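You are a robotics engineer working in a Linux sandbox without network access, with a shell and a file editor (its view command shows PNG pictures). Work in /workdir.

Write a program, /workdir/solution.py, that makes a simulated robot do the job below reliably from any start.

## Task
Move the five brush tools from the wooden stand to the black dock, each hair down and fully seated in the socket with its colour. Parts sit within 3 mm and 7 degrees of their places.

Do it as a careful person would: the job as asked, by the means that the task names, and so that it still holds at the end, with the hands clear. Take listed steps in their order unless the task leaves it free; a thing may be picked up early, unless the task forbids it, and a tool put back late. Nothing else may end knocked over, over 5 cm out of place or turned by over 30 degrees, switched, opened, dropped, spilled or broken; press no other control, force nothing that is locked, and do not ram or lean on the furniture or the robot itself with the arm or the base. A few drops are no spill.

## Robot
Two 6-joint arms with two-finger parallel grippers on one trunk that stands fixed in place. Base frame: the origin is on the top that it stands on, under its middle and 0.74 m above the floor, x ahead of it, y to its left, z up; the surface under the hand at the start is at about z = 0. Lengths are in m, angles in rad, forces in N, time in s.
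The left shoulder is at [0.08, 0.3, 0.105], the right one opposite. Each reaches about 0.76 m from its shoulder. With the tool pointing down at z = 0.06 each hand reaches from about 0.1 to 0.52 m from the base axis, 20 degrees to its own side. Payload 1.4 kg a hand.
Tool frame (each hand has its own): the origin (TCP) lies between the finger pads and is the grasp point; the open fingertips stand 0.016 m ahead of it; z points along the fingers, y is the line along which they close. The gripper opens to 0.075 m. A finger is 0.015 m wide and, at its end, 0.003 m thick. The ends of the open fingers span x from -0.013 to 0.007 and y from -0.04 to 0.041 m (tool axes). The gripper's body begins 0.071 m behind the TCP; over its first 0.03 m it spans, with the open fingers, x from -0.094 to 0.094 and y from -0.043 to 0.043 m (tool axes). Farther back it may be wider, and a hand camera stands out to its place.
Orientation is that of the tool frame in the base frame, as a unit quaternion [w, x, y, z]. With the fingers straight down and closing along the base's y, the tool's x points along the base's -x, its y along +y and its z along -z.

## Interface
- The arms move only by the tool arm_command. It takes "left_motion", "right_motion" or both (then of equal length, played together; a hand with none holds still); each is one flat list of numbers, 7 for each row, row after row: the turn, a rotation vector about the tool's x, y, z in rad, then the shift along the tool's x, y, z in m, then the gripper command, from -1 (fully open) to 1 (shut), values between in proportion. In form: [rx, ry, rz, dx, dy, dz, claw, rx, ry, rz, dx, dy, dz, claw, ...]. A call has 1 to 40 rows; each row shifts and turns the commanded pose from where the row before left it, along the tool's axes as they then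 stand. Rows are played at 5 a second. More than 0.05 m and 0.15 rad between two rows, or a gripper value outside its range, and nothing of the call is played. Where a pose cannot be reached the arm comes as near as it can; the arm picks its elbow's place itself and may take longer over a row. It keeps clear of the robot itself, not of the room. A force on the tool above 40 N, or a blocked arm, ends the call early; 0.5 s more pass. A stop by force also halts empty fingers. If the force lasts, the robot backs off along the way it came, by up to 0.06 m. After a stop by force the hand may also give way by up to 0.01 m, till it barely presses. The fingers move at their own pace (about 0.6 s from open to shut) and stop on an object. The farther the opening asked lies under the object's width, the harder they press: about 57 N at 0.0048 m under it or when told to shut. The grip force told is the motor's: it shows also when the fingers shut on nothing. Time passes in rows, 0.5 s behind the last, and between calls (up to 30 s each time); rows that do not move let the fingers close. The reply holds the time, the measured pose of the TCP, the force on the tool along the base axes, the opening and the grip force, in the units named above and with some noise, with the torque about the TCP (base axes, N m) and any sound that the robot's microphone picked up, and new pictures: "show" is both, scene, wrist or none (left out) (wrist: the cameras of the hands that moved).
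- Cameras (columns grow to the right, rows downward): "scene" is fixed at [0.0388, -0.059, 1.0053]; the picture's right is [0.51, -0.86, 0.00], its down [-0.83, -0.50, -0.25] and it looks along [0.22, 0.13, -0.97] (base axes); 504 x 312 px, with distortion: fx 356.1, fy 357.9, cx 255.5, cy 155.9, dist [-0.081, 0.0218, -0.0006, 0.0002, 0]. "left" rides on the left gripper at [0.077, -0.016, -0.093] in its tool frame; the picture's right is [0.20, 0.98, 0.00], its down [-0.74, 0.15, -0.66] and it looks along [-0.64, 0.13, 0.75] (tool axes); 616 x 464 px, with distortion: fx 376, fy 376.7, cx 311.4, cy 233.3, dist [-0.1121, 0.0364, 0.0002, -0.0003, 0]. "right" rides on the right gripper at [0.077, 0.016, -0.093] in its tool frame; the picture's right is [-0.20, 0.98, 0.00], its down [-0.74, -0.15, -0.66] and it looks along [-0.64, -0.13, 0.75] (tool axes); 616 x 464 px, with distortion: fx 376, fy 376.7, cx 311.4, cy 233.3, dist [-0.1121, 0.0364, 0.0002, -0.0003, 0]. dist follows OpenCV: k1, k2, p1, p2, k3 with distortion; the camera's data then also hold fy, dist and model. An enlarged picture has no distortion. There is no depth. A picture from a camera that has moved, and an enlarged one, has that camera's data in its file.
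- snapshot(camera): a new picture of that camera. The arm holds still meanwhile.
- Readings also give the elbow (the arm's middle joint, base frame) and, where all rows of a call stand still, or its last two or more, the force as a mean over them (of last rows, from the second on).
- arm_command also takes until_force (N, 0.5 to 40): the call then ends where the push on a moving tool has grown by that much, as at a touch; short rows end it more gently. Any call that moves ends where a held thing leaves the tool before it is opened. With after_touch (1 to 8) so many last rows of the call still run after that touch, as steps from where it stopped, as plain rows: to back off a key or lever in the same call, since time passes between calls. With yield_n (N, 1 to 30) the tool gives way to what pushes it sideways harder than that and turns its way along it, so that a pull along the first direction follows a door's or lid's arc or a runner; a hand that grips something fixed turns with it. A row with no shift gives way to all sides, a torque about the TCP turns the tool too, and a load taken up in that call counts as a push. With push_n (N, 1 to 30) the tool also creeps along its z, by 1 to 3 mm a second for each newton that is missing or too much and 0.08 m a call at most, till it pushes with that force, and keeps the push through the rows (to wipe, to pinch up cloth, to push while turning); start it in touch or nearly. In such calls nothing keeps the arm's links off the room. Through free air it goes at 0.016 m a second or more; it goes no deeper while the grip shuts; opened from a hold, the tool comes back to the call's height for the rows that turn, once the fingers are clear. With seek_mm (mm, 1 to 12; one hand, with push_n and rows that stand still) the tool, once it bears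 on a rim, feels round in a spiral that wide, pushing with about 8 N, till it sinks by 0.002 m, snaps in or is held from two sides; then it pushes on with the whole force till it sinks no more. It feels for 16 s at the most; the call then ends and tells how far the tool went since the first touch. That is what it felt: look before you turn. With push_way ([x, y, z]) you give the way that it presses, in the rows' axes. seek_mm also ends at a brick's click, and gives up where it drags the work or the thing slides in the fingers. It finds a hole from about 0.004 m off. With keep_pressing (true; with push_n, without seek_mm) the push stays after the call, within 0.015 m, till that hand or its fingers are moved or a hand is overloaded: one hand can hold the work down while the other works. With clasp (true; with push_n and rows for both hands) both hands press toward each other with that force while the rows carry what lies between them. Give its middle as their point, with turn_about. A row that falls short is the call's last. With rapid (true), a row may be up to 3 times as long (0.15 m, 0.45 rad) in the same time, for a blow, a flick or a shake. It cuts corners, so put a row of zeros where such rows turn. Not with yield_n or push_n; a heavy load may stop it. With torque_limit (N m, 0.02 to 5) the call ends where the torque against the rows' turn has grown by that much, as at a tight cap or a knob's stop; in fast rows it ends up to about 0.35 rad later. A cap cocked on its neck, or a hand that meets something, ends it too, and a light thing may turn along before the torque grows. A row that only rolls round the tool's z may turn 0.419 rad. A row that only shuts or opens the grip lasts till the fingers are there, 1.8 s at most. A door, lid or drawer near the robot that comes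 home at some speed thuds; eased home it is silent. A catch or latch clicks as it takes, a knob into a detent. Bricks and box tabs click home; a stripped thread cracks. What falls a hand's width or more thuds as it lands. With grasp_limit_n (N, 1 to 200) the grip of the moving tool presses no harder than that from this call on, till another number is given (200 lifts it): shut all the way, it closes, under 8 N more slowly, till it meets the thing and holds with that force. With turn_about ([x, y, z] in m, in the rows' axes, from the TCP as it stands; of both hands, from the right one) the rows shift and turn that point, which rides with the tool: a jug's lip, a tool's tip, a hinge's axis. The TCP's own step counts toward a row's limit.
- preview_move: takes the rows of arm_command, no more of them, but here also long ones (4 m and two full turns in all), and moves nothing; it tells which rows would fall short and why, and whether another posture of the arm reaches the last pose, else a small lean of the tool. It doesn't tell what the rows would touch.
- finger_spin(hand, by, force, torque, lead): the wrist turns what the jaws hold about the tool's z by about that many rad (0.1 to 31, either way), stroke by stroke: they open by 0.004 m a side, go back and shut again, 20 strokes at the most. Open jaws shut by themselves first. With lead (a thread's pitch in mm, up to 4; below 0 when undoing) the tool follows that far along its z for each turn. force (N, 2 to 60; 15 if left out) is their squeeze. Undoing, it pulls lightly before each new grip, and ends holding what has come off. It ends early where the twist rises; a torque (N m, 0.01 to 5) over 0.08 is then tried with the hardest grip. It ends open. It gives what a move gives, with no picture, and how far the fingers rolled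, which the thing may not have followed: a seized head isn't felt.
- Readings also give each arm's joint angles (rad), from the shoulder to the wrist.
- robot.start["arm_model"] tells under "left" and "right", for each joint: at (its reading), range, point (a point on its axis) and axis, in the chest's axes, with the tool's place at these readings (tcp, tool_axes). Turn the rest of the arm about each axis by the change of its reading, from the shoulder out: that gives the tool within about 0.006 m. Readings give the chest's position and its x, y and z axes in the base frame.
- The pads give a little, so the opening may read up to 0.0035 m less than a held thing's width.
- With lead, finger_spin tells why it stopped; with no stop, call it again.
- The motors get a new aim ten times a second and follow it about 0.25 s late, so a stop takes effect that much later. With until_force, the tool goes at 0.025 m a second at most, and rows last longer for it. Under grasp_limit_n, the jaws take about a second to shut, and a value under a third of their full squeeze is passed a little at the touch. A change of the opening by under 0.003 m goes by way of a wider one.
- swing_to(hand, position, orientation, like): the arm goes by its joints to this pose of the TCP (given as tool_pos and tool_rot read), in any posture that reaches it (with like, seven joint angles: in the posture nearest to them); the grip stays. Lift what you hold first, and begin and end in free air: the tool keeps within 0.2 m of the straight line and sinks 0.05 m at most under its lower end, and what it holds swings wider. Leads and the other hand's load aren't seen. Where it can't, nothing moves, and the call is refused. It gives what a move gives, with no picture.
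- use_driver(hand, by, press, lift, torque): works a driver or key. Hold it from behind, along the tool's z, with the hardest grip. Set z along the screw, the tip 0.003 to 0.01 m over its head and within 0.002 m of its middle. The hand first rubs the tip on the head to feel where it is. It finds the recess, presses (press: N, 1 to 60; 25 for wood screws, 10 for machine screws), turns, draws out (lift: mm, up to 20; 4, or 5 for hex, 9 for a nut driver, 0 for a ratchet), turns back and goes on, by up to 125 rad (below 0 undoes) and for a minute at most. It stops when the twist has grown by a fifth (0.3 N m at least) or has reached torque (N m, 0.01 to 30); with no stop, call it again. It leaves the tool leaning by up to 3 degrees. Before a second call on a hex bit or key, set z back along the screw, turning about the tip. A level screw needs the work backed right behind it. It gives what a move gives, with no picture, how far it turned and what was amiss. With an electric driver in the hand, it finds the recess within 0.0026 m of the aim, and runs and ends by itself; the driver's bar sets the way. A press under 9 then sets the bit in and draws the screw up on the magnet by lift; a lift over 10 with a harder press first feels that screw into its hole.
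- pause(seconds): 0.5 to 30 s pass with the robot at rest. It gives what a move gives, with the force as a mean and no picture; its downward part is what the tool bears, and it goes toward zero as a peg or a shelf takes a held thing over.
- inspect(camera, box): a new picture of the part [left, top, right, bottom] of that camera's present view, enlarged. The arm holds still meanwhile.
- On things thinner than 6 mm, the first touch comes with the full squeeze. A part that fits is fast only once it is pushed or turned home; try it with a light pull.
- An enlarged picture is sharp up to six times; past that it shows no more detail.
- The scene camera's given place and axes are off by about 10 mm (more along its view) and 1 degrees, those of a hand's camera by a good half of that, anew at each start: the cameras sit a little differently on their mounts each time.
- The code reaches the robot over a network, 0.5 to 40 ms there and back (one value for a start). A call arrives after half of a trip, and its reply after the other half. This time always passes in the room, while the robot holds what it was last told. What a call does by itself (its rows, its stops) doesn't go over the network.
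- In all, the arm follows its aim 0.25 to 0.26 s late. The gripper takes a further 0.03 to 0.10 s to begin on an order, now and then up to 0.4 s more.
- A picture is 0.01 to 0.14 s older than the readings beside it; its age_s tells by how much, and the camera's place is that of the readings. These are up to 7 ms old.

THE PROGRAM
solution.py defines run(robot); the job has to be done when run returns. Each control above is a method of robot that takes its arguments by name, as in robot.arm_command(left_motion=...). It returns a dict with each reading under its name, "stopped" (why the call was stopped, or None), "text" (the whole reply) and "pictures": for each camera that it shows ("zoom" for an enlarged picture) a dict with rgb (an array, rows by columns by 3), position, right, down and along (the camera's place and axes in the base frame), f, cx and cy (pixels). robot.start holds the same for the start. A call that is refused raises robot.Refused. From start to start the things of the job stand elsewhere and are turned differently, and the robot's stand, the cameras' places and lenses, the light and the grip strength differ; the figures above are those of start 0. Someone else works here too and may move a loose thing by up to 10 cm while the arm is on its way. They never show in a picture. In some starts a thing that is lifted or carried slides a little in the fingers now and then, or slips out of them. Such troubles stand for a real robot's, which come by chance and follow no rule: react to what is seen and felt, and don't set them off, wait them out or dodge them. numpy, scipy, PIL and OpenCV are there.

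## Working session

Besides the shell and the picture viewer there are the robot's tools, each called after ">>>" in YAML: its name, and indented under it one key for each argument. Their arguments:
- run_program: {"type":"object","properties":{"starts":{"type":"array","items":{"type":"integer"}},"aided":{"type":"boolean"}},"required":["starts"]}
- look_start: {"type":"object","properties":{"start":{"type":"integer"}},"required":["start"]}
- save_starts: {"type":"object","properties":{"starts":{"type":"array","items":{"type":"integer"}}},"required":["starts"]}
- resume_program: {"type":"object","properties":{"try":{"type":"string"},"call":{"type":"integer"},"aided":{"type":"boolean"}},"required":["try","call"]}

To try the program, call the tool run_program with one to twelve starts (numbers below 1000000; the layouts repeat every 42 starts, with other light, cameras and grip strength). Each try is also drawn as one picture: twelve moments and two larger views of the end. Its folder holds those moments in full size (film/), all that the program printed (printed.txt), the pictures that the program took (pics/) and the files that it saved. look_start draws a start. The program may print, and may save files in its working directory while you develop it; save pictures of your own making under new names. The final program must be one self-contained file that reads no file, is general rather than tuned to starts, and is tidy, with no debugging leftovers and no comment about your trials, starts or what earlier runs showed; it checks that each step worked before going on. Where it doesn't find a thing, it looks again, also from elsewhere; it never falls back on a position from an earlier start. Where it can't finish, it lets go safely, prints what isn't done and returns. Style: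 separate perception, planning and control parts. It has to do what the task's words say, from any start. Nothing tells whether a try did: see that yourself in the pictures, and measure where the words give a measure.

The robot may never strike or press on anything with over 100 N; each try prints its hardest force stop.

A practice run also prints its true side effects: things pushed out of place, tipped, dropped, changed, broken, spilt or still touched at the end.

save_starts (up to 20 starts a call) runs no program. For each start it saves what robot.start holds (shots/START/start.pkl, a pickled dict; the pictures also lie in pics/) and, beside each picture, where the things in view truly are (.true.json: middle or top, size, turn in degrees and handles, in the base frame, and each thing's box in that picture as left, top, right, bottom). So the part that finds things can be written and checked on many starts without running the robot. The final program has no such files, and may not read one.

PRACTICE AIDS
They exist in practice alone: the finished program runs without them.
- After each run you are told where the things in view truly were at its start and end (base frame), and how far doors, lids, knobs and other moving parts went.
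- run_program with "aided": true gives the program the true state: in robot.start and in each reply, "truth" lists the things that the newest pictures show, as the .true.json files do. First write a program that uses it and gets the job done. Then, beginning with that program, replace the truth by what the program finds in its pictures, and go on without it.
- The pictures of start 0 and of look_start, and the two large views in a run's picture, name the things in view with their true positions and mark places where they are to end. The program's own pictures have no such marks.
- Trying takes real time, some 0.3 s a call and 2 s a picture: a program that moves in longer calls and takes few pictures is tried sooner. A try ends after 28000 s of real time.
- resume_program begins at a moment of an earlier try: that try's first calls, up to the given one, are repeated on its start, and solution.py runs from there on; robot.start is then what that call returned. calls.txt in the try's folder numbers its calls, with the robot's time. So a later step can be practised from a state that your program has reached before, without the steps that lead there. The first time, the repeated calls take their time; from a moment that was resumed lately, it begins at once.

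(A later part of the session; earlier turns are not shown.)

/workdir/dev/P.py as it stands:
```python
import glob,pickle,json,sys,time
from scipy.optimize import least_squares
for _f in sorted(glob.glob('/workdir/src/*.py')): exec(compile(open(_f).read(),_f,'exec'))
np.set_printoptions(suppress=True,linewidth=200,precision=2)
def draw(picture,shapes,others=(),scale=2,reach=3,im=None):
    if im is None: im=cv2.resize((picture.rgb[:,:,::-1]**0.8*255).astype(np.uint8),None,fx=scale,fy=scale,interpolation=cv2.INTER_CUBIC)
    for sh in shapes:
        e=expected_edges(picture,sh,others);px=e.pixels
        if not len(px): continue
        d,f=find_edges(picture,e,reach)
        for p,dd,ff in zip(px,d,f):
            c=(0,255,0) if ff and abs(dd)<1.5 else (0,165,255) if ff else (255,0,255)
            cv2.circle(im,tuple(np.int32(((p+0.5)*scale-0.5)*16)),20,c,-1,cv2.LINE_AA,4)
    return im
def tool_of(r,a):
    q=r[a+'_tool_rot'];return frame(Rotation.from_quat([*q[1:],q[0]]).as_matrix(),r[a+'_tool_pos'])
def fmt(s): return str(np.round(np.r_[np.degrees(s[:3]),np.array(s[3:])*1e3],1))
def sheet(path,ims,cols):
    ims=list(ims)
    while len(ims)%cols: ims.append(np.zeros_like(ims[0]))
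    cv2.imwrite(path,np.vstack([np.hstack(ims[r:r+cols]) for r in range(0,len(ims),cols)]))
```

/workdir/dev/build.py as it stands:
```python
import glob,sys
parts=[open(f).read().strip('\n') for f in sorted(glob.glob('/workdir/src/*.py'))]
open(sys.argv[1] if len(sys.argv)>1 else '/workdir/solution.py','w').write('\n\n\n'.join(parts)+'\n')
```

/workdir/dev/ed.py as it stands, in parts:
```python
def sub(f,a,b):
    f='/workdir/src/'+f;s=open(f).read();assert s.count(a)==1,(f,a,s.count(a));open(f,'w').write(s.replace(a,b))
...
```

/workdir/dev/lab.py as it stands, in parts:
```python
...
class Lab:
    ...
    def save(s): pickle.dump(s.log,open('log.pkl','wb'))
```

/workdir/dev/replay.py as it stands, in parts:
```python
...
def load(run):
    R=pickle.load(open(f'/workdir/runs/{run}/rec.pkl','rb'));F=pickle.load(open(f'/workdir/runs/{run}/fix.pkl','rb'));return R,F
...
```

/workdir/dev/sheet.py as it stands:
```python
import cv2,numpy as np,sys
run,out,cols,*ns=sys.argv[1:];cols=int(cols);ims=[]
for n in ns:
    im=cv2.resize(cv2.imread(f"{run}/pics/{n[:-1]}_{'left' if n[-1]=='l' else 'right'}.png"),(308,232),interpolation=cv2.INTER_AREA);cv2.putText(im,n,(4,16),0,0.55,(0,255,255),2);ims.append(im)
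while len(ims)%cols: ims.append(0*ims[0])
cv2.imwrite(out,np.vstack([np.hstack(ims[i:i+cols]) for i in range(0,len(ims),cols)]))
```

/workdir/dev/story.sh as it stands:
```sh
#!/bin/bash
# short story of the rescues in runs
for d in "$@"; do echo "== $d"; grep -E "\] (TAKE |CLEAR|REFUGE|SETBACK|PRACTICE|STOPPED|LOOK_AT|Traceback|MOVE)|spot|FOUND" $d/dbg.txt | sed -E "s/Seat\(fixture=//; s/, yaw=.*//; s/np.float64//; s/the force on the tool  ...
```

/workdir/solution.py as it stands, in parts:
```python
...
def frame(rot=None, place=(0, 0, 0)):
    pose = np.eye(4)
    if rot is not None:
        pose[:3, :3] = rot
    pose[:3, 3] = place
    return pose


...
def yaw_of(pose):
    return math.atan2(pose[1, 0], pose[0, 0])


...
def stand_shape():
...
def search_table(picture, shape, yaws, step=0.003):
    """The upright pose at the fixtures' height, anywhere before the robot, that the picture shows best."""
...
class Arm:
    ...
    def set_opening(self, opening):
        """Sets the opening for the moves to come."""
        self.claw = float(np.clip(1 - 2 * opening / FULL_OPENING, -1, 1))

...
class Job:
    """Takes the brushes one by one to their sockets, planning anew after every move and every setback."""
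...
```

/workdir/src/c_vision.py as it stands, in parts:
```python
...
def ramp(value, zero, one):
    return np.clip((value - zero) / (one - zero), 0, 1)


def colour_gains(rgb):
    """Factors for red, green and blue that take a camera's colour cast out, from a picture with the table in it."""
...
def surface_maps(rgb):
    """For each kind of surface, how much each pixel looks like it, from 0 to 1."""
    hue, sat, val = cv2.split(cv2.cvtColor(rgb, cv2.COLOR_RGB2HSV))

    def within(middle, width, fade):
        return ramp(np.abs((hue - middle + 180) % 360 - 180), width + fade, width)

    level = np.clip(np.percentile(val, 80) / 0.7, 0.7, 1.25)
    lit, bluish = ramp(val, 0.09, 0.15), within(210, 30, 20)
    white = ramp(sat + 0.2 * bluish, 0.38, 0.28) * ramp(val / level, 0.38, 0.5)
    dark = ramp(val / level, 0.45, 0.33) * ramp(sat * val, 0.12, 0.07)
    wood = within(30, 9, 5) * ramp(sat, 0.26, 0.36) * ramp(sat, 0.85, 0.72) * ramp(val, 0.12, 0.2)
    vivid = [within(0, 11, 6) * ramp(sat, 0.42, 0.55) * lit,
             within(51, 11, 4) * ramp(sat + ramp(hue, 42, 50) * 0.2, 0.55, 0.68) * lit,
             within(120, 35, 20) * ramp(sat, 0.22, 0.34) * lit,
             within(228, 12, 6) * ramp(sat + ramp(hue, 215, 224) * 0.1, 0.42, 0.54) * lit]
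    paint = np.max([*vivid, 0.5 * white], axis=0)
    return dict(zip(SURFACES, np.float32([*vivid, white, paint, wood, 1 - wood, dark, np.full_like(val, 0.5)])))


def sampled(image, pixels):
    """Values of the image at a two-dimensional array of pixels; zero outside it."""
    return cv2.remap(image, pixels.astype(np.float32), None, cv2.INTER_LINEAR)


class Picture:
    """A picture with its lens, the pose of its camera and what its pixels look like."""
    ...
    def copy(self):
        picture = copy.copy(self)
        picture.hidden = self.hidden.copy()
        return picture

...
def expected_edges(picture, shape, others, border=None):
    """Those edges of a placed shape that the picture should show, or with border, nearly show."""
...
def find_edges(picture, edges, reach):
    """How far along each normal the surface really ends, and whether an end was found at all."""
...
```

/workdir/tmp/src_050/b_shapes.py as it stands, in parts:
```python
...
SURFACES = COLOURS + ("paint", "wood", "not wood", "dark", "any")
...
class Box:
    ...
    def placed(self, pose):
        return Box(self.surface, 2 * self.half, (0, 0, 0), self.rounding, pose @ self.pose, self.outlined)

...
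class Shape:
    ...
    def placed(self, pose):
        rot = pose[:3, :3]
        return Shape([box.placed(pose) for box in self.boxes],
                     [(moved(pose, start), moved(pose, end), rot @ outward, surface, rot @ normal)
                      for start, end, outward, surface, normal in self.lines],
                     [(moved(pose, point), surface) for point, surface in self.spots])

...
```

View /workdir/tmp/s.png

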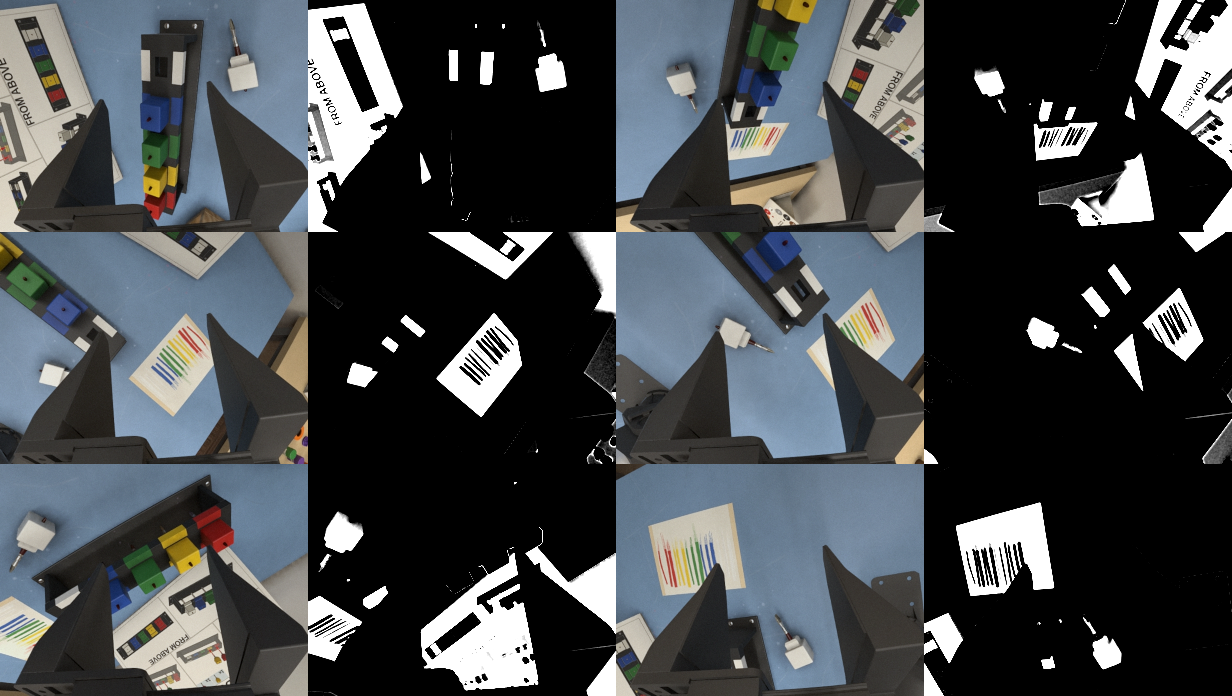

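```bash
cd /workdir/dev; cat > t_bal.py <<'E'
from P import *
import os,collections
from multiprocessing import Pool
def one(r):
    r='/workdir/runs/'+r;R=pickle.load(open(r+'/rec.pkl','rb'));F=pickle.load(open(r+'/fix.pkl','rb'))
    G={s:colour_gains(R[0][2]['pictures'][s]['rgb']) for s in('left','right')};rows=[];seen=set()
    for n,pose,bits,shape,guess,others,res in F[::-1]:
        if n in seen or res[1]<0.5 or 'pictures' not in R[n][2]: continue
        seen.add(n)
        if len(seen)>32: break
        (side,d),=R[n][2]['pictures'].items()
        for k,g in enumerate((np.ones(3),G[side])):
            p=Picture({**d,'rgb':d['rgb']*g},pose);p.hidden=np.unpackbits(bits)[:464*616].reshape(464,616)
            sh=shape.placed(res[0]);e=expected_edges(p,sh,others)
            if len(e.points)<20: continue
            dist,found=find_edges(p,e,3);ok=found&(np.abs(dist)<1.5)
            ins=np.zeros(len(ok));outs=np.zeros(len(ok))
            for s in set(e.surfaces):
                m=e.surfaces==s
                ins[m]=sampled(p.maps[SURFACES[s]],(e.pixels[m]-4*e.normals[m])[None])[0];outs[m]=sampled(p.maps[SURFACES[s]],(e.pixels[m]+4*e.normals[m])[None])[0]
                rows.append((np.log(G[side][2]/G[side][0]),k,s,m.sum(),ok[m].sum(),ins[m].sum(),outs[m].sum()))
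    return rows
if __name__=='__main__':
    runs='028_start15 028_start34 028_start35 028_start39 028_start41 031_start35 031_start12 035_start14 035_start23 041_start77003 049_start18 049_start22 025_start28 034_start38'.split()
    A=np.array(sum(Pool(2).map(one,runs),[]))
    for name,sel in(('warm',A[:,0]>0.08),('cool',A[:,0]<-0.04)):
        for s in sorted(set(A[:,2])):
            print(name,SURFACES[int(s)].ljust(7),*['agree %.3f in %.2f out %.2f |'%tuple(A[sel&(A[:,1]==k)&(A[:,2]==s),4:].sum(0)/A[sel&(A[:,1]==k)&(A[:,2]==s),3].sum()) for k in(0,1)],int(A[sel&(A[:,1]==0)&(A[:,2]==s),3].sum()))
E
timeout 560 python t_bal.py 2>&1 | tail -22
```

```text
warm red     agree 0.942 in 0.98 out 0.07 | agree 0.938 in 0.98 out 0.07 | 6005
warm yellow  agree 0.924 in 0.95 out 0.16 | agree 0.925 in 0.96 out 0.17 | 6663
warm green   agree 0.838 in 0.93 out 0.14 | agree 0.841 in 0.93 out 0.13 | 7226
warm blue    agree 0.872 in 0.89 out 0.06 | agree 0.894 in 0.92 out 0.07 | 8279
warm white   agree 0.844 in 0.87 out 0.11 | agree 0.844 in 0.86 out 0.10 | 7466
warm wood    agree 0.953 in 0.96 out 0.01 | agree 0.909 in 0.92 out 0.00 | 10616
warm dark    agree 0.832 in 0.90 out 0.12 | agree 0.836 in 0.90 out 0.08 | 6667
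cool red     agree 0.899 in 0.97 out 0.09 | agree 0.909 in 0.97 out 0.10 | 3618
cool yellow  agree 0.918 in 0.97 out 0.08 | agree 0.919 in 0.96 out 0.07 | 3585
cool green   agree 0.925 in 0.98 out 0.05 | agree 0.923 in 0.98 out 0.05 | 3979
cool blue    agree 0.954 in 0.97 out 0.04 | agree 0.939 in 0.95 out 0.03 | 4986
cool white   agree 0.795 in 0.79 out 0.10 | agree 0.809 in 0.82 out 0.10 | 3159
cool wood    agree 0.838 in 0.84 out 0.00 | agree 0.890 in 0.90 out 0.00 | 9389
cool dark    agree 0.862 in 0.92 out 0.05 | agree 0.861 in 0.92 out 0.09 | 2929
```

>>> save_starts:
  starts: [3003]

```text
shots/3003: start.pkl, pics/000_scene.true.json, pics/000_right.true.json, pics/000_left.true.json
```

```bash
cd /workdir/dev; cat > t_bal2.py <<'E'
from P import *
from multiprocessing import Pool
def one(r):
    r='/workdir/runs/'+r;R=pickle.load(open(r+'/rec.pkl','rb'));F=pickle.load(open(r+'/fix.pkl','rb'))
    G={s:colour_gains(R[0][2]['pictures'][s]['rgb']) for s in('left','right')};rows=[];seen=set()
    for n,pose,bits,shape,guess,others,res in F[::-1]:
        if n in seen or res[1]<0.7 or 'pictures' not in R[n][2]: continue
        seen.add(n)
        if len(seen)>40: break
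        (side,d),=R[n][2]['pictures'].items()
        p=Picture({**d,'rgb':d['rgb']*G[side]},pose);p.hidden=np.unpackbits(bits)[:464*616].reshape(464,616)
        e=expected_edges(p,shape.placed(res[0]),others)
        if len(e.points)<20: continue
        hsv=cv2.cvtColor(p.rgb,cv2.COLOR_RGB2HSV);level=np.clip(np.percentile(hsv[...,2],80)/0.7,0.7,1.25)
        px=np.int32(np.clip(np.rint(e.pixels-5*e.normals),0,(615,463)));v=hsv[px[:,1],px[:,0]]
        rows.append(np.c_[e.surfaces,v,v[:,2]/level])
    return np.vstack(rows)
if __name__=='__main__':
    runs='028_start15 028_start34 028_start35 028_start39 028_start41 031_start35 031_start12 035_start14 035_start23 041_start77003 049_start18 049_start22 025_start28 034_start38 049_start8 049_start17 036_start43 036_start85'.split()
    A=np.vstack(Pool(2).map(one,runs));np.save('/tmp/hsv.npy',A)
    for s in sorted(set(A[:,0])):
        B=A[A[:,0]==s].copy();B[:,1]=np.where((B[:,1]>300)&(s==0),B[:,1]-360,B[:,1])
        print(SURFACES[int(s)].ljust(7),len(B),*[n+str(np.round(np.percentile(B[:,i],[3,10,50,90,97]),2 if i>1 else 0)) for i,n in((1,'h'),(2,'s'),(3,'v'),(4,'v/l'))])
E
timeout 560 python t_bal2.py 2>&1 | tail -22
```

```text
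red     17578 h[-1.  0.  3.  7.  9.] s[0.58 0.66 0.76 0.84 0.86] v[0.24 0.31 0.5  0.7  0.78] v/l[0.25 0.33 0.51 0.68 0.73]
yellow  17399 h[41. 43. 46. 48. 50.] s[0.59 0.72 0.81 0.88 0.9 ] v[0.29 0.41 0.67 0.86 0.93] v/l[0.29 0.41 0.67 0.83 0.89]
green   19618 h[ 87. 105. 119. 128. 131.] s[0.32 0.41 0.5  0.56 0.58] v[0.16 0.21 0.35 0.48 0.53] v/l[0.17 0.22 0.36 0.47 0.5 ]
blue    22320 h[221. 222. 223. 227. 235.] s[0.35 0.5  0.67 0.73 0.75] v[0.19 0.26 0.47 0.61 0.67] v/l[0.2  0.28 0.48 0.59 0.64]
white   18499 h[ 23.  31.  39.  68. 198.] s[0.01 0.03 0.09 0.18 0.3 ] v[0.29 0.39 0.69 0.9  0.96] v/l[0.29 0.42 0.69 0.85 0.91]
paint   99 h[  1.   2.  54. 224. 225.] s[0.38 0.38 0.62 0.7  0.71] v[0.56 0.57 0.76 0.98 0.98] v/l[0.45 0.46 0.67 0.79 0.86]
wood    32885 h[28. 29. 32. 34. 36.] s[0.28 0.37 0.47 0.53 0.56] v[0.33 0.42 0.61 0.77 0.84] v/l[0.36 0.46 0.65 0.76 0.81]
dark    16730 h[  6.  21.  39. 218. 276.] s[0.01 0.02 0.06 0.2  0.67] v[0.12 0.14 0.21 0.36 0.66] v/l[0.12 0.15 0.21 0.34 0.63]
```

```bash
cd /workdir/dev; cat > /tmp/e.py <<'E'
from ed import *
sub('c_vision.py','ramp(sat, 0.26, 0.36)','ramp(sat, 0.22, 0.32)')
E
python - < /tmp/e.py
cat > solution_resume.py <<'E'
import sys,pickle
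sys.path.insert(0,'/workdir/dev')
import dbg,P
FIRST='/workdir/shots/3003/start.pkl';COLOUR,PLACE='white',(0.25,-0.3,0)
class Resumed:
    def __init__(s,r):
        first=pickle.load(open(FIRST,'rb'))
        s.r=r;s.start={**first,**r.start,'pictures':first['pictures']}
    def __getattr__(s,n): return getattr(s.r,n)
init=P.Job.__init__
def begin(job,robot):
    init(job,robot);job.world.loose[COLOUR]=P.frame(place=PLACE)
    for arm in job.arms.values(): arm.set_opening(P.FULL_OPENING)
P.Job.__init__=begin
def run(robot): dbg.run(Resumed(robot))
E
sed -i 's/(picture.rgb\[:,:,::-1\]\*\*0.8\*255)/(np.clip(picture.rgb[:,:,::-1],0,1)**0.8*255)/' P.py
cp solution_resume.py ../solution.py; sed -n 183,192p ../runs/050_start3003/calls.txt
```

```text
183 353.5 s arm_command
184 354.3 s arm_command
185 359.5 s arm_command
186 366.4 s arm_command
187 367.1 s arm_command
188 368.4 s arm_command
189 372.4 s arm_command
190 377.2 s arm_command
191 377.2 s snapshot
192 386.4 s arm_command
```

>>> resume_program:
  try: "050_start3003"
  call: 189
  aided: true

```text
start 3003: the program ran to its end; ended at 1123 s after 182 calls; force stops 0; side effects: none; picture: runs/052_start3003/film.png
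truly, at the start (base frame, m): yellow brush tool middle [0.299, 0.191, 0.071], turned -80.0 degrees; blue brush tool middle [0.193, 0.117, 0.071], turned -165.0 degrees; red brush tool middle [0.267, 0.123, 0.071], turned -35.0 degrees; white brush tool middle [0.225, 0.184, 0.071], turned -135.0 degrees; green brush tool middle [0.235, 0.055, 0.071], turned -55.0 degrees; drying stand middle [0.238, 0.137, 0.041], turned -115.0 degrees; leaflet middle [0.61, -0.173, 0.133], turned -73.0 degrees
truly, at the end (base frame, m): yellow brush tool middle [0.325, -0.132, 0.071], turned -90.0 degrees; blue brush tool middle [0.325, -0.248, 0.071], turned -90.0 degrees; red brush tool middle [0.325, -0.074, 0.071], turned -90.0 degrees; white brush tool middle [0.234, -0.318, 0.014], turned -159.0 degrees; green brush tool middle [0.325, -0.19, 0.071], turned -89.0 degrees; drying stand middle [0.238, 0.137, 0.041], turned -115.0 degrees
Trying again: the stand is not to be found
Trying again: the stand is not to be found
Trying again: the stand is not to be found
Trying again: the stand is not to be found
Trying again: the stand is not to be found
Trying again: the stand is not to be found
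Trying again: the stand is not to be found
Trying again: the stand is not to be found
Trying again: the stand is not to be found
Trying again: the stand is not to be found
Not seated in the dock: red, yellow, green, blue, white
real 591 s setbacks 10
```

```bash
cd /workdir; cp tmp/solution_050.py solution.py; grep -E "table|fixture|SURVEY" runs/052_start3003/dbg.txt | head -12; cd dev; cat > t_tmp2.py <<'E'
from P import *
R=pickle.load(open('/workdir/runs/052_start3003/rec.pkl','rb'))
G={s:colour_gains(R[0][2]['pictures'][s]['rgb']) for s in('left','right')}
n=0
for name,k,r in R[1:]:
    if name=='snapshot' and k['camera']=='left':
        d=r['pictures']['left'];p=Picture({**d,'rgb':d['rgb']*G['left']})
        sc,pose=search_table(p,stand_shape(),np.radians(np.arange(-180,0,4)));print('bare stand',round(float(sc),2),pose[:2,3],np.degrees(yaw_of(pose)).round())
        n+=1
        if n>1: break
E
python t_tmp2.py
```

```text
[0 0] SURVEY stand
[3 379]   table 0.06 [0.292, 0.001] 128
[6 390]   table 0.06 [0.268, -0.053] 118
[9 404]   table 0.05 [0.283, 0.019] 130
[12 420]   table 0.08 [0.292, -0.089] -84
[15 433]   table 0.05 [0.346, 0.136] 154
[18 444]   table 0.10 [0.295, -0.08] -86
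[18 444] SURVEY stand
[21 454]   table 0.06 [0.292, 0.001] 128
[24 465]   table 0.05 [0.262, -0.056] 134
[27 479]   table 0.05 [0.283, 0.019] 130
[30 495]   table 0.07 [0.292, -0.086] 142
bare stand 0.81 [0.26 0.13] -116.0
bare stand 0.71 [0.24 0.13] -116.0
```

```bash
cd /workdir/dev; sed -i "s/    init(job,robot);job.world.loose/    init(job,robot);job.world.put('stand',P.upright((0.24,0.135,0),-2.0));job.world.loose/" solution_resume.py; cp solution_resume.py ../solution.py; cat ../solution.py | tail -7
```

```text
    def __getattr__(s,n): return getattr(s.r,n)
init=P.Job.__init__
def begin(job,robot):
    init(job,robot);job.world.put('stand',P.upright((0.24,0.135,0),-2.0));job.world.loose[COLOUR]=P.frame(place=PLACE)
    for arm in job.arms.values(): arm.set_opening(P.FULL_OPENING)
P.Job.__init__=begin
def run(robot): dbg.run(Resumed(robot))
```

>>> resume_program:
  try: "050_start3003"
  call: 189
  aided: true

```text
start 3003: the program ran to its end; ended at 504 s after 51 calls; force stops 0; side effects: none; picture: runs/053_start3003/film.png
truly, at the start (base frame, m): yellow brush tool middle [0.299, 0.191, 0.071], turned -80.0 degrees; blue brush tool middle [0.193, 0.117, 0.071], turned -165.0 degrees; red brush tool middle [0.267, 0.123, 0.071], turned -35.0 degrees; white brush tool middle [0.225, 0.184, 0.071], turned -135.0 degrees; green brush tool middle [0.235, 0.055, 0.071], turned -55.0 degrees; drying stand middle [0.238, 0.137, 0.041], turned -115.0 degrees; leaflet middle [0.61, -0.173, 0.133], turned -73.0 degrees
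truly, at the end (base frame, m): yellow brush tool middle [0.325, -0.132, 0.071], turned -90.0 degrees; blue brush tool middle [0.325, -0.248, 0.071], turned -90.0 degrees; red brush tool middle [0.325, -0.074, 0.071], turned -90.0 degrees; white brush tool middle [0.325, -0.306, 0.071], turned 90.0 degrees; green brush tool middle [0.325, -0.19, 0.071], turned -89.0 degrees; drying stand middle [0.238, 0.137, 0.041], turned -115.0 degrees
All five brushes are seated in their sockets.
real 149 s setbacks 0
```

```bash
cd /workdir; cp tmp/solution_050.py solution.py; dev/story.sh $(ls -d runs/05[3-9]_start3003 | tail -1)
```

```text
== runs/053_start3003
(8 looks) 19 FOUND True ([0.241, -0.315, 0.014],  | 21 TAKE right (deep, 50, w 0.036 cost 0.23) | 29 STOPPED row 2 (right hand): force | 32 REFUGE (0.50, dock, index=4 | 48 MOVE None | (1 looks) 50 MOVE None | 
```

```bash
cd /workdir/dev; python build.py /workdir/tmp/cand.py && python /tmp/unused.py && python build.py && cp /workdir/solution.py /workdir/tmp/solution_054.py && rm -rf /workdir/tmp/src_054 && cp -r /workdir/src /workdir/tmp/src_054; diff /workdir/tmp/solution_050.py /workdir/solution.py
```

```text
unused ['run', '__add__', '_']
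2136 lines; over 120: 33 max 133
[(2099, '        print(f"Trying again: {setback}")'), (2119, '        print(f"Not seated in the dock: {\', \'.join(left)}" if left else "All five brushes are seated in their sockets.")')]
442a443,445
> TABLE_TINT = np.array([-0.18, 0.01, 0.17])  # logarithms of the pale blue table's red, green and blue, less their mean
> 
> 
446a450,459
> def colour_gains(rgb):
>     """Factors for red, green and blue that take a camera's colour cast out, from a picture with the table in it."""
>     pixels = cv2.resize(np.float32(rgb), None, fx=0.25, fy=0.25, interpolation=cv2.INTER_AREA).reshape(-1, 3) + 2
>     tints = np.log(pixels) - np.log(pixels).mean(axis=1, keepdims=True)
>     blueness = tints[:, 2] - tints[:, 0]
>     pale = (blueness < 0.65) & (pixels.max(axis=1) >= np.median(pixels))
>     table = pale & (blueness > np.percentile(blueness[pale], 90) - 0.12)
>     return np.exp(np.clip(TABLE_TINT - np.median(tints[table], axis=0), -0.13, 0.13))
> 
> 
458c471
<     wood = within(30, 9, 5) * ramp(sat, 0.26, 0.36) * ramp(sat, 0.85, 0.72) * ramp(val, 0.12, 0.2)
---
>     wood = within(30, 9, 5) * ramp(sat, 0.22, 0.32) * ramp(sat, 0.85, 0.72) * ramp(val, 0.12, 0.2)
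1481a1495
>         self.gains = colour_gains(robot.start["pictures"][side]["rgb"])
1689a1704
>         data = {**data, "rgb": data["rgb"] * self.gains}
```

>>> run_program:
  starts: [4231,4232,4233,4234,4235,4236,4237,4238,4239,4240,4241,4242]

```text
start 4231: the program ran to its end; ended at 274 s after 165 calls; force stops 0; side effects: none; picture: runs/054_start4231/film.png
truly, at the start (base frame, m): yellow brush tool middle [0.38, 0.208, 0.071], turned -53.0 degrees; blue brush tool middle [0.321, 0.093, 0.071], turned -138.0 degrees; red brush tool middle [0.383, 0.133, 0.071], turned -8.0 degrees; white brush tool middle [0.318, 0.168, 0.071], turned -108.0 degrees; green brush tool middle [0.386, 0.058, 0.071], turned -28.0 degrees; leaflet middle [0.473, -0.222, 0.133], turned -92.0 degrees; drying stand middle [0.351, 0.132, 0.041], turned -88.0 degrees
truly, at the end (base frame, m): yellow brush tool middle [0.275, -0.182, 0.071], turned -90.0 degrees; blue brush tool middle [0.275, -0.298, 0.071], turned 90.0 degrees; red brush tool middle [0.275, -0.124, 0.071], turned -90.0 degrees; white brush tool middle [0.275, -0.356, 0.071], turned -90.0 degrees; green brush tool middle [0.275, -0.24, 0.071], turned -90.0 degrees; leaflet middle [0.473, -0.222, 0.133], turned -92.0 degrees; drying stand middle [0.351, 0.132, 0.041], turned -88.0 degrees
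All five brushes are seated in their sockets.

start 4232: the program ran to its end; ended at 907 s after 392 calls; force stops 0; side effects: none; picture: runs/054_start4232/film.png
truly, at the start (base frame, m): yellow brush tool middle [0.203, 0.174, 0.071], turned -32.0 degrees; blue brush tool middle [0.189, 0.046, 0.071], turned -117.0 degrees; red brush tool middle [0.233, 0.105, 0.071], turned 13.0 degrees; white brush tool middle [0.159, 0.115, 0.071], turned -87.0 degrees; green brush tool middle [0.263, 0.036, 0.071], turned -7.0 degrees; leaflet middle [0.464, -0.185, 0.133], turned -77.0 degrees; drying stand middle [0.204, 0.093, 0.041], turned -67.0 degrees
truly, at the end (base frame, m): yellow brush tool middle [0.275, -0.182, 0.071], turned -89.0 degrees; blue brush tool middle [0.275, -0.298, 0.071], turned -90.0 degrees; red brush tool middle [0.275, -0.124, 0.071], turned 90.0 degrees; white brush tool middle [0.275, -0.356, 0.071], turned 90.0 degrees; green brush tool middle [0.275, -0.24, 0.071], turned 90.0 degrees; leaflet middle [0.464, -0.185, 0.133], turned -77.0 degrees; drying stand middle [0.184, 0.081, 0.041], turned -67.0 degrees
Trying again: the blue brush has slipped out of the fingers
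Trying again: the stand is not where it was
Trying again: the blue brush has slipped out of the fingers
Trying again: the stand is not where it was
All five brushes are seated in their sockets.

start 4233: the program ran to its end; ended at 231 s after 139 calls; force stops 0; side effects: none; picture: runs/054_start4233/film.png
truly, at the start (base frame, m): yellow brush tool middle [0.285, 0.063, 0.071], turned -94.0 degrees; blue brush tool middle [0.164, 0.015, 0.071], turned -179.0 degrees; red brush tool middle [0.238, 0.005, 0.071], turned -49.0 degrees; white brush tool middle [0.211, 0.074, 0.071], turned -149.0 degrees; green brush tool middle [0.191, -0.054, 0.071], turned -69.0 degrees; leaflet middle [0.648, -0.229, 0.133], turned -106.0 degrees; drying stand middle [0.213, 0.025, 0.041], turned -129.0 degrees
truly, at the end (base frame, m): yellow brush tool middle [0.325, -0.182, 0.071], turned -90.0 degrees; blue brush tool middle [0.325, -0.298, 0.071], turned 90.0 degrees; red brush tool middle [0.325, -0.124, 0.071], turned -90.0 degrees; white brush tool middle [0.325, -0.356, 0.071], turned 90.0 degrees; green brush tool middle [0.325, -0.24, 0.071], turned -90.0 degrees
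All five brushes are seated in their sockets.

start 4234: the program ran to its end; ended at 220 s after 125 calls; force stops 0; side effects: none; picture: runs/054_start4234/film.png
truly, at the start (base frame, m): yellow brush tool middle [0.311, 0.112, 0.071], turned -35.0 degrees; blue brush tool middle [0.288, -0.016, 0.071], turned -120.0 degrees; red brush tool middle [0.336, 0.041, 0.071], turned 10.0 degrees; white brush tool middle [0.263, 0.055, 0.071], turned -90.0 degrees; leaflet middle [0.607, -0.274, 0.133], turned -86.0 degrees; drying stand middle [0.306, 0.03, 0.041], turned -70.0 degrees
truly, at the end (base frame, m): yellow brush tool middle [0.325, -0.232, 0.071], turned -90.0 degrees; blue brush tool middle [0.325, -0.348, 0.071], turned 90.0 degrees; red brush tool middle [0.325, -0.174, 0.071], turned 90.0 degrees; white brush tool middle [0.325, -0.406, 0.071], turned 90.0 degrees; green brush tool middle [0.325, -0.29, 0.071], turned 90.0 degrees
All five brushes are seated in their sockets.

start 4235: the program ran to its end; ended at 237 s after 144 calls; force stops 0; side effects: none; picture: runs/054_start4235/film.png
truly, at the start (base frame, m): yellow brush tool middle [0.39, 0.159, 0.071], turned -60.0 degrees; blue brush tool middle [0.317, 0.052, 0.071], turned -145.0 degrees; red brush tool middle [0.384, 0.084, 0.071], turned -15.0 degrees; white brush tool middle [0.323, 0.127, 0.071], turned -115.0 degrees; green brush tool middle [0.378, 0.009, 0.071], turned -35.0 degrees; drying stand middle [0.352, 0.087, 0.041], turned -95.0 degrees; leaflet middle [0.592, -0.066, 0.133], turned -106.0 degrees
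truly, at the end (base frame, m): yellow brush tool middle [0.325, -0.232, 0.071], turned -90.0 degrees; blue brush tool middle [0.325, -0.348, 0.071], turned 90.0 degrees; red brush tool middle [0.325, -0.174, 0.071], turned -90.0 degrees; white brush tool middle [0.325, -0.406, 0.071], turned 90.0 degrees; green brush tool middle [0.325, -0.29, 0.071], turned -89.0 degrees; drying stand middle [0.352, 0.087, 0.041], turned -95.0 degrees
All five brushes are seated in their sockets.

start 4236: the program ran to its end; ended at 293 s after 147 calls; force stops 0; side effects: none; picture: runs/054_start4236/film.png
truly, at the start (base frame, m): yellow brush tool middle [0.246, 0.07, 0.071], turned -79.0 degrees; blue brush tool middle [0.141, -0.006, 0.071], turned -164.0 degrees; red brush tool middle [0.215, 0.002, 0.071], turned -34.0 degrees; white brush tool middle [0.172, 0.062, 0.071], turned -134.0 degrees; green brush tool middle [0.184, -0.067, 0.071], turned -54.0 degrees; leaflet middle [0.547, -0.227, 0.133], turned -85.0 degrees; drying stand middle [0.186, 0.015, 0.041], turned -114.0 degrees
truly, at the end (base frame, m): yellow brush tool middle [0.275, -0.182, 0.071], turned -90.0 degrees; blue brush tool middle [0.275, -0.298, 0.071], turned 91.0 degrees; red brush tool middle [0.275, -0.124, 0.071], turned -89.0 degrees; white brush tool middle [0.275, -0.356, 0.071], turned 90.0 degrees; green brush tool middle [0.275, -0.24, 0.071], turned -90.0 degrees; leaflet middle [0.547, -0.227, 0.133], turned -85.0 degrees
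Trying again: the white brush has slipped out of the fingers
Trying again: the white brush is not where it was
All five brushes are seated in their sockets.

start 4237: the program ran to its end; ended at 246 s after 152 calls; force stops 0; side effects: none; picture: runs/054_start4237/film.png
truly, at the start (base frame, m): yellow brush tool middle [0.336, 0.282, 0.071], turned -83.0 degrees; blue brush tool middle [0.227, 0.213, 0.071], turned -168.0 degrees; red brush tool middle [0.301, 0.216, 0.071], turned -38.0 degrees; white brush tool middle [0.262, 0.279, 0.071], turned -138.0 degrees; green brush tool middle [0.265, 0.15, 0.071], turned -58.0 degrees; drying stand middle [0.272, 0.231, 0.041], turned -118.0 degrees; leaflet middle [0.57, -0.112, 0.133], turned -100.0 degrees
truly, at the end (base frame, m): yellow brush tool middle [0.275, -0.082, 0.071], turned -91.0 degrees; blue brush tool middle [0.275, -0.198, 0.071], turned 90.0 degrees; red brush tool middle [0.275, -0.024, 0.071], turned -91.0 degrees; white brush tool middle [0.275, -0.256, 0.071], turned 91.0 degrees; green brush tool middle [0.275, -0.14, 0.071], turned -91.0 degrees; drying stand middle [0.272, 0.231, 0.041], turned -118.0 degrees
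All five brushes are seated in their sockets.

start 4238: the program ran to its end; ended at 266 s after 147 calls; force stops 0; side effects: none; picture: runs/054_start4238/film.png
truly, at the start (base frame, m): yellow brush tool middle [0.425, 0.236, 0.071], turned -70.0 degrees; blue brush tool middle [0.334, 0.143, 0.071], turned -155.0 degrees; red brush tool middle [0.406, 0.163, 0.071], turned -25.0 degrees; white brush tool middle [0.353, 0.215, 0.071], turned -125.0 degrees; green brush tool middle [0.387, 0.09, 0.071], turned -45.0 degrees; drying stand middle [0.375, 0.171, 0.041], turned -105.0 degrees; leaflet middle [0.634, -0.164, 0.133], turned -107.0 degrees
truly, at the end (base frame, m): yellow brush tool middle [0.325, -0.132, 0.071], turned -90.0 degrees; blue brush tool middle [0.325, -0.248, 0.071], turned -90.0 degrees; red brush tool middle [0.325, -0.074, 0.071], turned -90.0 degrees; white brush tool middle [0.325, -0.306, 0.071], turned -90.0 degrees; green brush tool middle [0.325, -0.19, 0.071], turned -90.0 degrees; drying stand middle [0.375, 0.171, 0.041], turned -105.0 degrees
All five brushes are seated in their sockets.

start 4239: the program ran to its end; ended at 224 s after 122 calls; force stops 0; side effects: none; picture: runs/054_start4239/film.png
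truly, at the start (base frame, m): yellow brush tool middle [0.288, 0.134, 0.071], turned -19.0 degrees; blue brush tool middle [0.303, 0.005, 0.071], turned -104.0 degrees; red brush tool middle [0.332, 0.073, 0.071], turned 26.0 degrees; white brush tool middle [0.259, 0.066, 0.071], turned -74.0 degrees; green brush tool middle [0.377, 0.013, 0.071], turned 6.0 degrees; leaflet middle [0.568, -0.097, 0.133], turned -90.0 degrees; drying stand middle [0.307, 0.054, 0.041], turned -54.0 degrees
truly, at the end (base frame, m): yellow brush tool middle [0.325, -0.232, 0.071], turned -90.0 degrees; blue brush tool middle [0.325, -0.348, 0.071], turned 90.0 degrees; red brush tool middle [0.325, -0.174, 0.071], turned 90.0 degrees; white brush tool middle [0.325, -0.406, 0.071], turned 90.0 degrees; green brush tool middle [0.325, -0.29, 0.071], turned -90.0 degrees; drying stand middle [0.307, 0.054, 0.041], turned -54.0 degrees
All five brushes are seated in their sockets.

start 4240: the program ran to its end; ended at 287 s after 173 calls; force stops 0; side effects: none; picture: runs/054_start4240/film.png
truly, at the start (base frame, m): yellow brush tool middle [0.367, 0.222, 0.071], turned -54.0 degrees; blue brush tool middle [0.305, 0.108, 0.071], turned -139.0 degrees; red brush tool middle [0.368, 0.147, 0.071], turned -9.0 degrees; white brush tool middle [0.304, 0.183, 0.071], turned -109.0 degrees; green brush tool middle [0.369, 0.072, 0.071], turned -29.0 degrees; drying stand middle [0.336, 0.146, 0.041], turned -89.0 degrees; leaflet middle [0.635, -0.206, 0.133], turned -99.0 degrees
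truly, at the end (base frame, m): yellow brush tool middle [0.325, -0.182, 0.071], turned -90.0 degrees; blue brush tool middle [0.325, -0.298, 0.071], turned -90.0 degrees; red brush tool middle [0.325, -0.124, 0.071], turned -89.0 degrees; white brush tool middle [0.325, -0.356, 0.071], turned 90.0 degrees; green brush tool middle [0.325, -0.24, 0.071], turned -90.0 degrees; drying stand middle [0.336, 0.146, 0.041], turned -89.0 degrees
Trying again: the red brush has slipped out of the fingers
All five brushes are seated in their sockets.

start 4241: the program ran to its end; ended at 217 s after 124 calls; force stops 0; side effects: none; picture: runs/054_start4241/film.png
truly, at the start (base frame, m): yellow brush tool middle [0.274, 0.163, 0.071], turned -81.0 degrees; blue brush tool middle [0.167, 0.089, 0.071], turned -166.0 degrees; red brush tool middle [0.241, 0.095, 0.071], turned -36.0 degrees; white brush tool middle [0.2, 0.157, 0.071], turned -136.0 degrees; green brush tool middle [0.209, 0.028, 0.071], turned -56.0 degrees; leaflet middle [0.574, -0.115, 0.133], turned -95.0 degrees; drying stand middle [0.212, 0.109, 0.041], turned -116.0 degrees
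truly, at the end (base frame, m): yellow brush tool middle [0.325, -0.132, 0.071], turned -90.0 degrees; blue brush tool middle [0.325, -0.248, 0.071], turned 90.0 degrees; red brush tool middle [0.325, -0.074, 0.071], turned -90.0 degrees; white brush tool middle [0.325, -0.306, 0.071], turned 90.0 degrees; green brush tool middle [0.325, -0.19, 0.071], turned -90.0 degrees; drying stand middle [0.212, 0.109, 0.041], turned -116.0 degrees
All five brushes are seated in their sockets.

start 4242: the program ran to its end; ended at 269 s after 149 calls; force stops 0; side effects: none; picture: runs/054_start4242/film.png
truly, at the start (base frame, m): yellow brush tool middle [0.316, 0.299, 0.071], turned -34.0 degrees; blue brush tool middle [0.297, 0.171, 0.071], turned -119.0 degrees; red brush tool middle [0.343, 0.229, 0.071], turned 11.0 degrees; white brush tool middle [0.27, 0.241, 0.071], turned -89.0 degrees; green brush tool middle [0.37, 0.159, 0.071], turned -9.0 degrees; drying stand middle [0.313, 0.217, 0.041], turned -69.0 degrees; leaflet middle [0.581, -0.053, 0.133], turned -95.0 degrees
truly, at the end (base frame, m): yellow brush tool middle [0.275, -0.082, 0.071], turned -90.0 degrees; blue brush tool middle [0.275, -0.198, 0.071], turned -90.0 degrees; red brush tool middle [0.275, -0.024, 0.071], turned -90.0 degrees; white brush tool middle [0.275, -0.256, 0.071], turned -90.0 degrees; green brush tool middle [0.275, -0.14, 0.071], turned -90.0 degrees; drying stand middle [0.313, 0.217, 0.041], turned -69.0 degrees
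All five brushes are seated in their sockets.
```

View /workdir/runs/054_start4232/film.png

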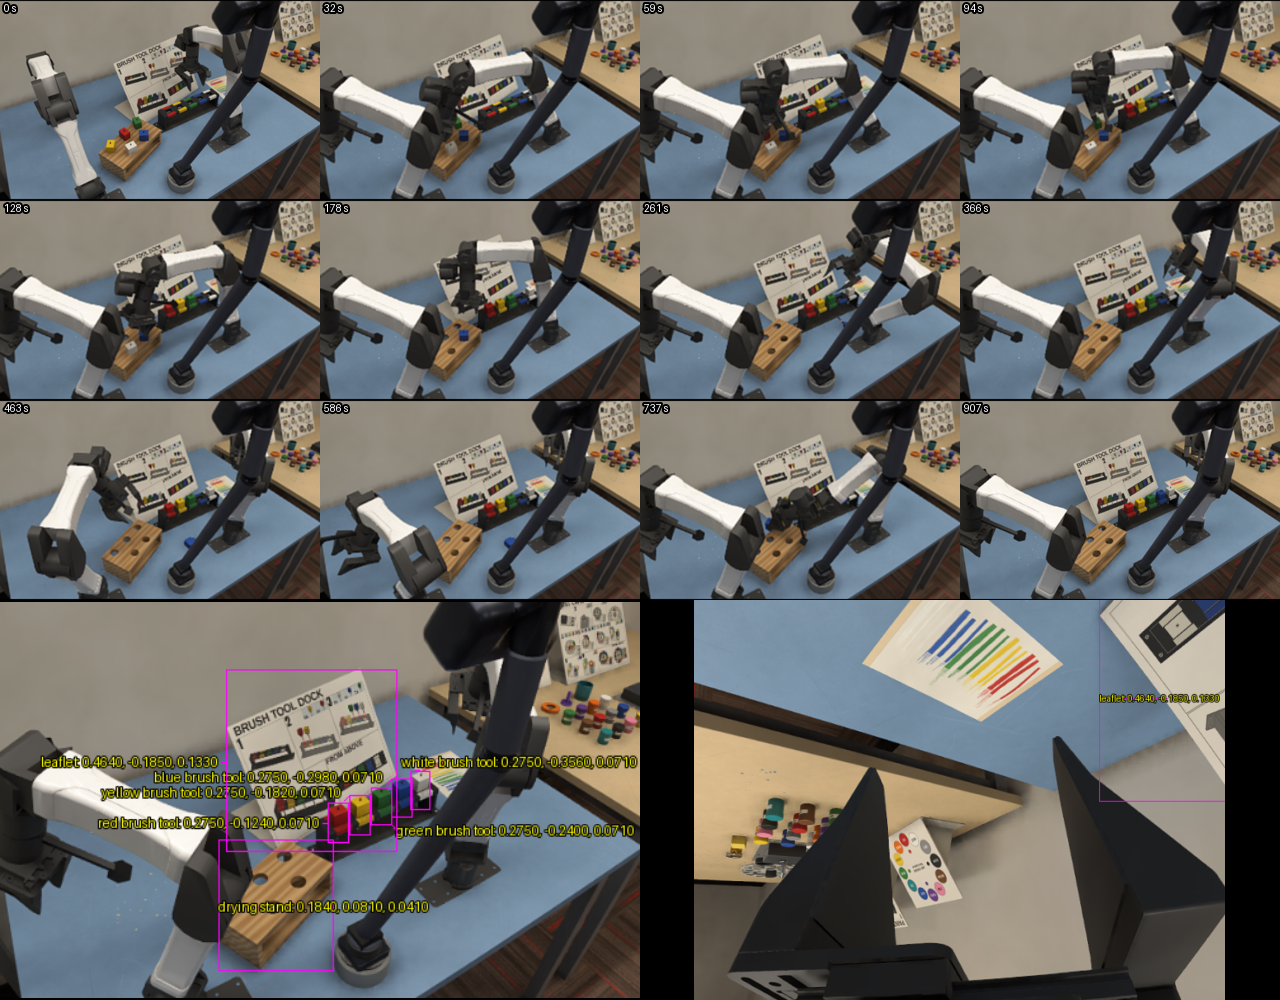

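```bash
cd /workdir; cmp solution.py tmp/solution_054.py && echo same; ls runs/054_start4232/pics | grep png | sed 's/.png//; s/_left/l/; s/_right/r/' | tr '\n' ' '; ls runs/054_start4232/film
```

```text
same
000l 000r 000_scene 004l 006l 010r 013r 016r 019r 027r 031r 037r 040r 043r 051r 054r 061r 064r 067r 077r 080r 088r 091r 095r 106r 110r 121r 125r 128r 135r 142l 146l 148l 152r 154r 158r 161r 164r 166r 172r 175r 187r 190r 192r 197r 200r 208r 215r 222r 227r 235l 237l 240l 243r 245r 248r 250r 252r 255r 258r 260r 262r 265r 267r 270r 272r 274r 276r 279l 281l 284l 287l 290r 294r 296r 298r 302l 304l 308l 310l 313r 315r 317r 320r 323r 328r 330r 336r 340r 343r 347l 350r 354r 360r 368r 373r 381r 384l 388l 395l 398l 408l 411r 416r 424r 427r 433r 435r 00_0s.png
01_32s.png
02_59s.png
03_94s.png
04_128s.png
05_178s.png
06_261s.png
07_366s.png
08_463s.png
09_586s.png
10_737s.png
11_907s.png
```

```bash
cd /workdir; python dev/sheet.py runs/054_start4232 tmp/s.png 5 004l 146l 215r 222r 227r 237l 336r 340r 343r 347l 350r 354r 360r 368r 373r 381r 388l 398l 411r 435r; cd dev; cat > t_tmp2.py <<'E'
from P import *
run='/workdir/runs/054_start4232/pics/'
G=colour_gains(cv2.imread(run+'000_left.png')[:,:,::-1])
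for n in (4,6,142,146,148,235,237,240,279,281,284,287,302,304,308,310,347,384,388,395,398):
    d=json.load(open(run+'%03d_left.json'%n));d['rgb']=cv2.imread(run+'%03d_left.png'%n)[:,:,::-1]*G
    p=Picture(d);sc,pose=search_table(p,stand_shape(),np.radians(np.arange(-80,-50,2)));print(n,round(float(sc),2),np.round(pose[:2,3],3).tolist(),np.round(d['position'],2).tolist())
E
python t_tmp2.py
```

```text
4 0.7 [0.211, 0.094] [0.15, 0.09, 0.45]
6 0.82 [0.202, 0.094] [0.15, 0.14, 0.38]
142 0.9 [0.202, 0.091] [0.13, 0.13, 0.39]
146 0.95 [0.217, 0.07] [0.26, 0.23, 0.31]
148 0.7 [0.22, 0.07] [0.09, 0.14, 0.34]
235 0.64 [0.211, 0.067] [0.09, 0.14, 0.33]
237 0.9 [0.199, 0.076] [0.27, 0.14, 0.3]
240 0.7 [0.22, 0.058] [0.08, 0.14, 0.34]
279 0.54 [0.157, 0.151] [0.2, 0.14, 0.32]
281 0.33 [0.253, 0.142] [0.27, 0.18, 0.43]
284 0.07 [0.193, 0.448] [0.19, 0.47, 0.31]
287 0.12 [0.277, 0.448] [0.32, 0.37, 0.4]
302 0.95 [0.199, 0.064] [0.23, 0.1, 0.33]
304 0.55 [0.22, 0.094] [0.33, 0.23, 0.34]
308 0.23 [0.19, 0.439] [0.24, 0.23, 0.33]
310 0.02 [0.208, 0.439] [0.28, 0.24, 0.39]
347 0.64 [0.202, 0.058] [0.09, 0.14, 0.33]
384 0.71 [0.193, 0.079] [0.05, 0.24, 0.22]
388 0.62 [0.193, 0.082] [0.09, 0.21, 0.18]
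395 0.47 [0.193, 0.091] [0.05, 0.04, 0.24]
398 0.36 [0.229, 0.112] [0.11, 0.03, 0.18]
```

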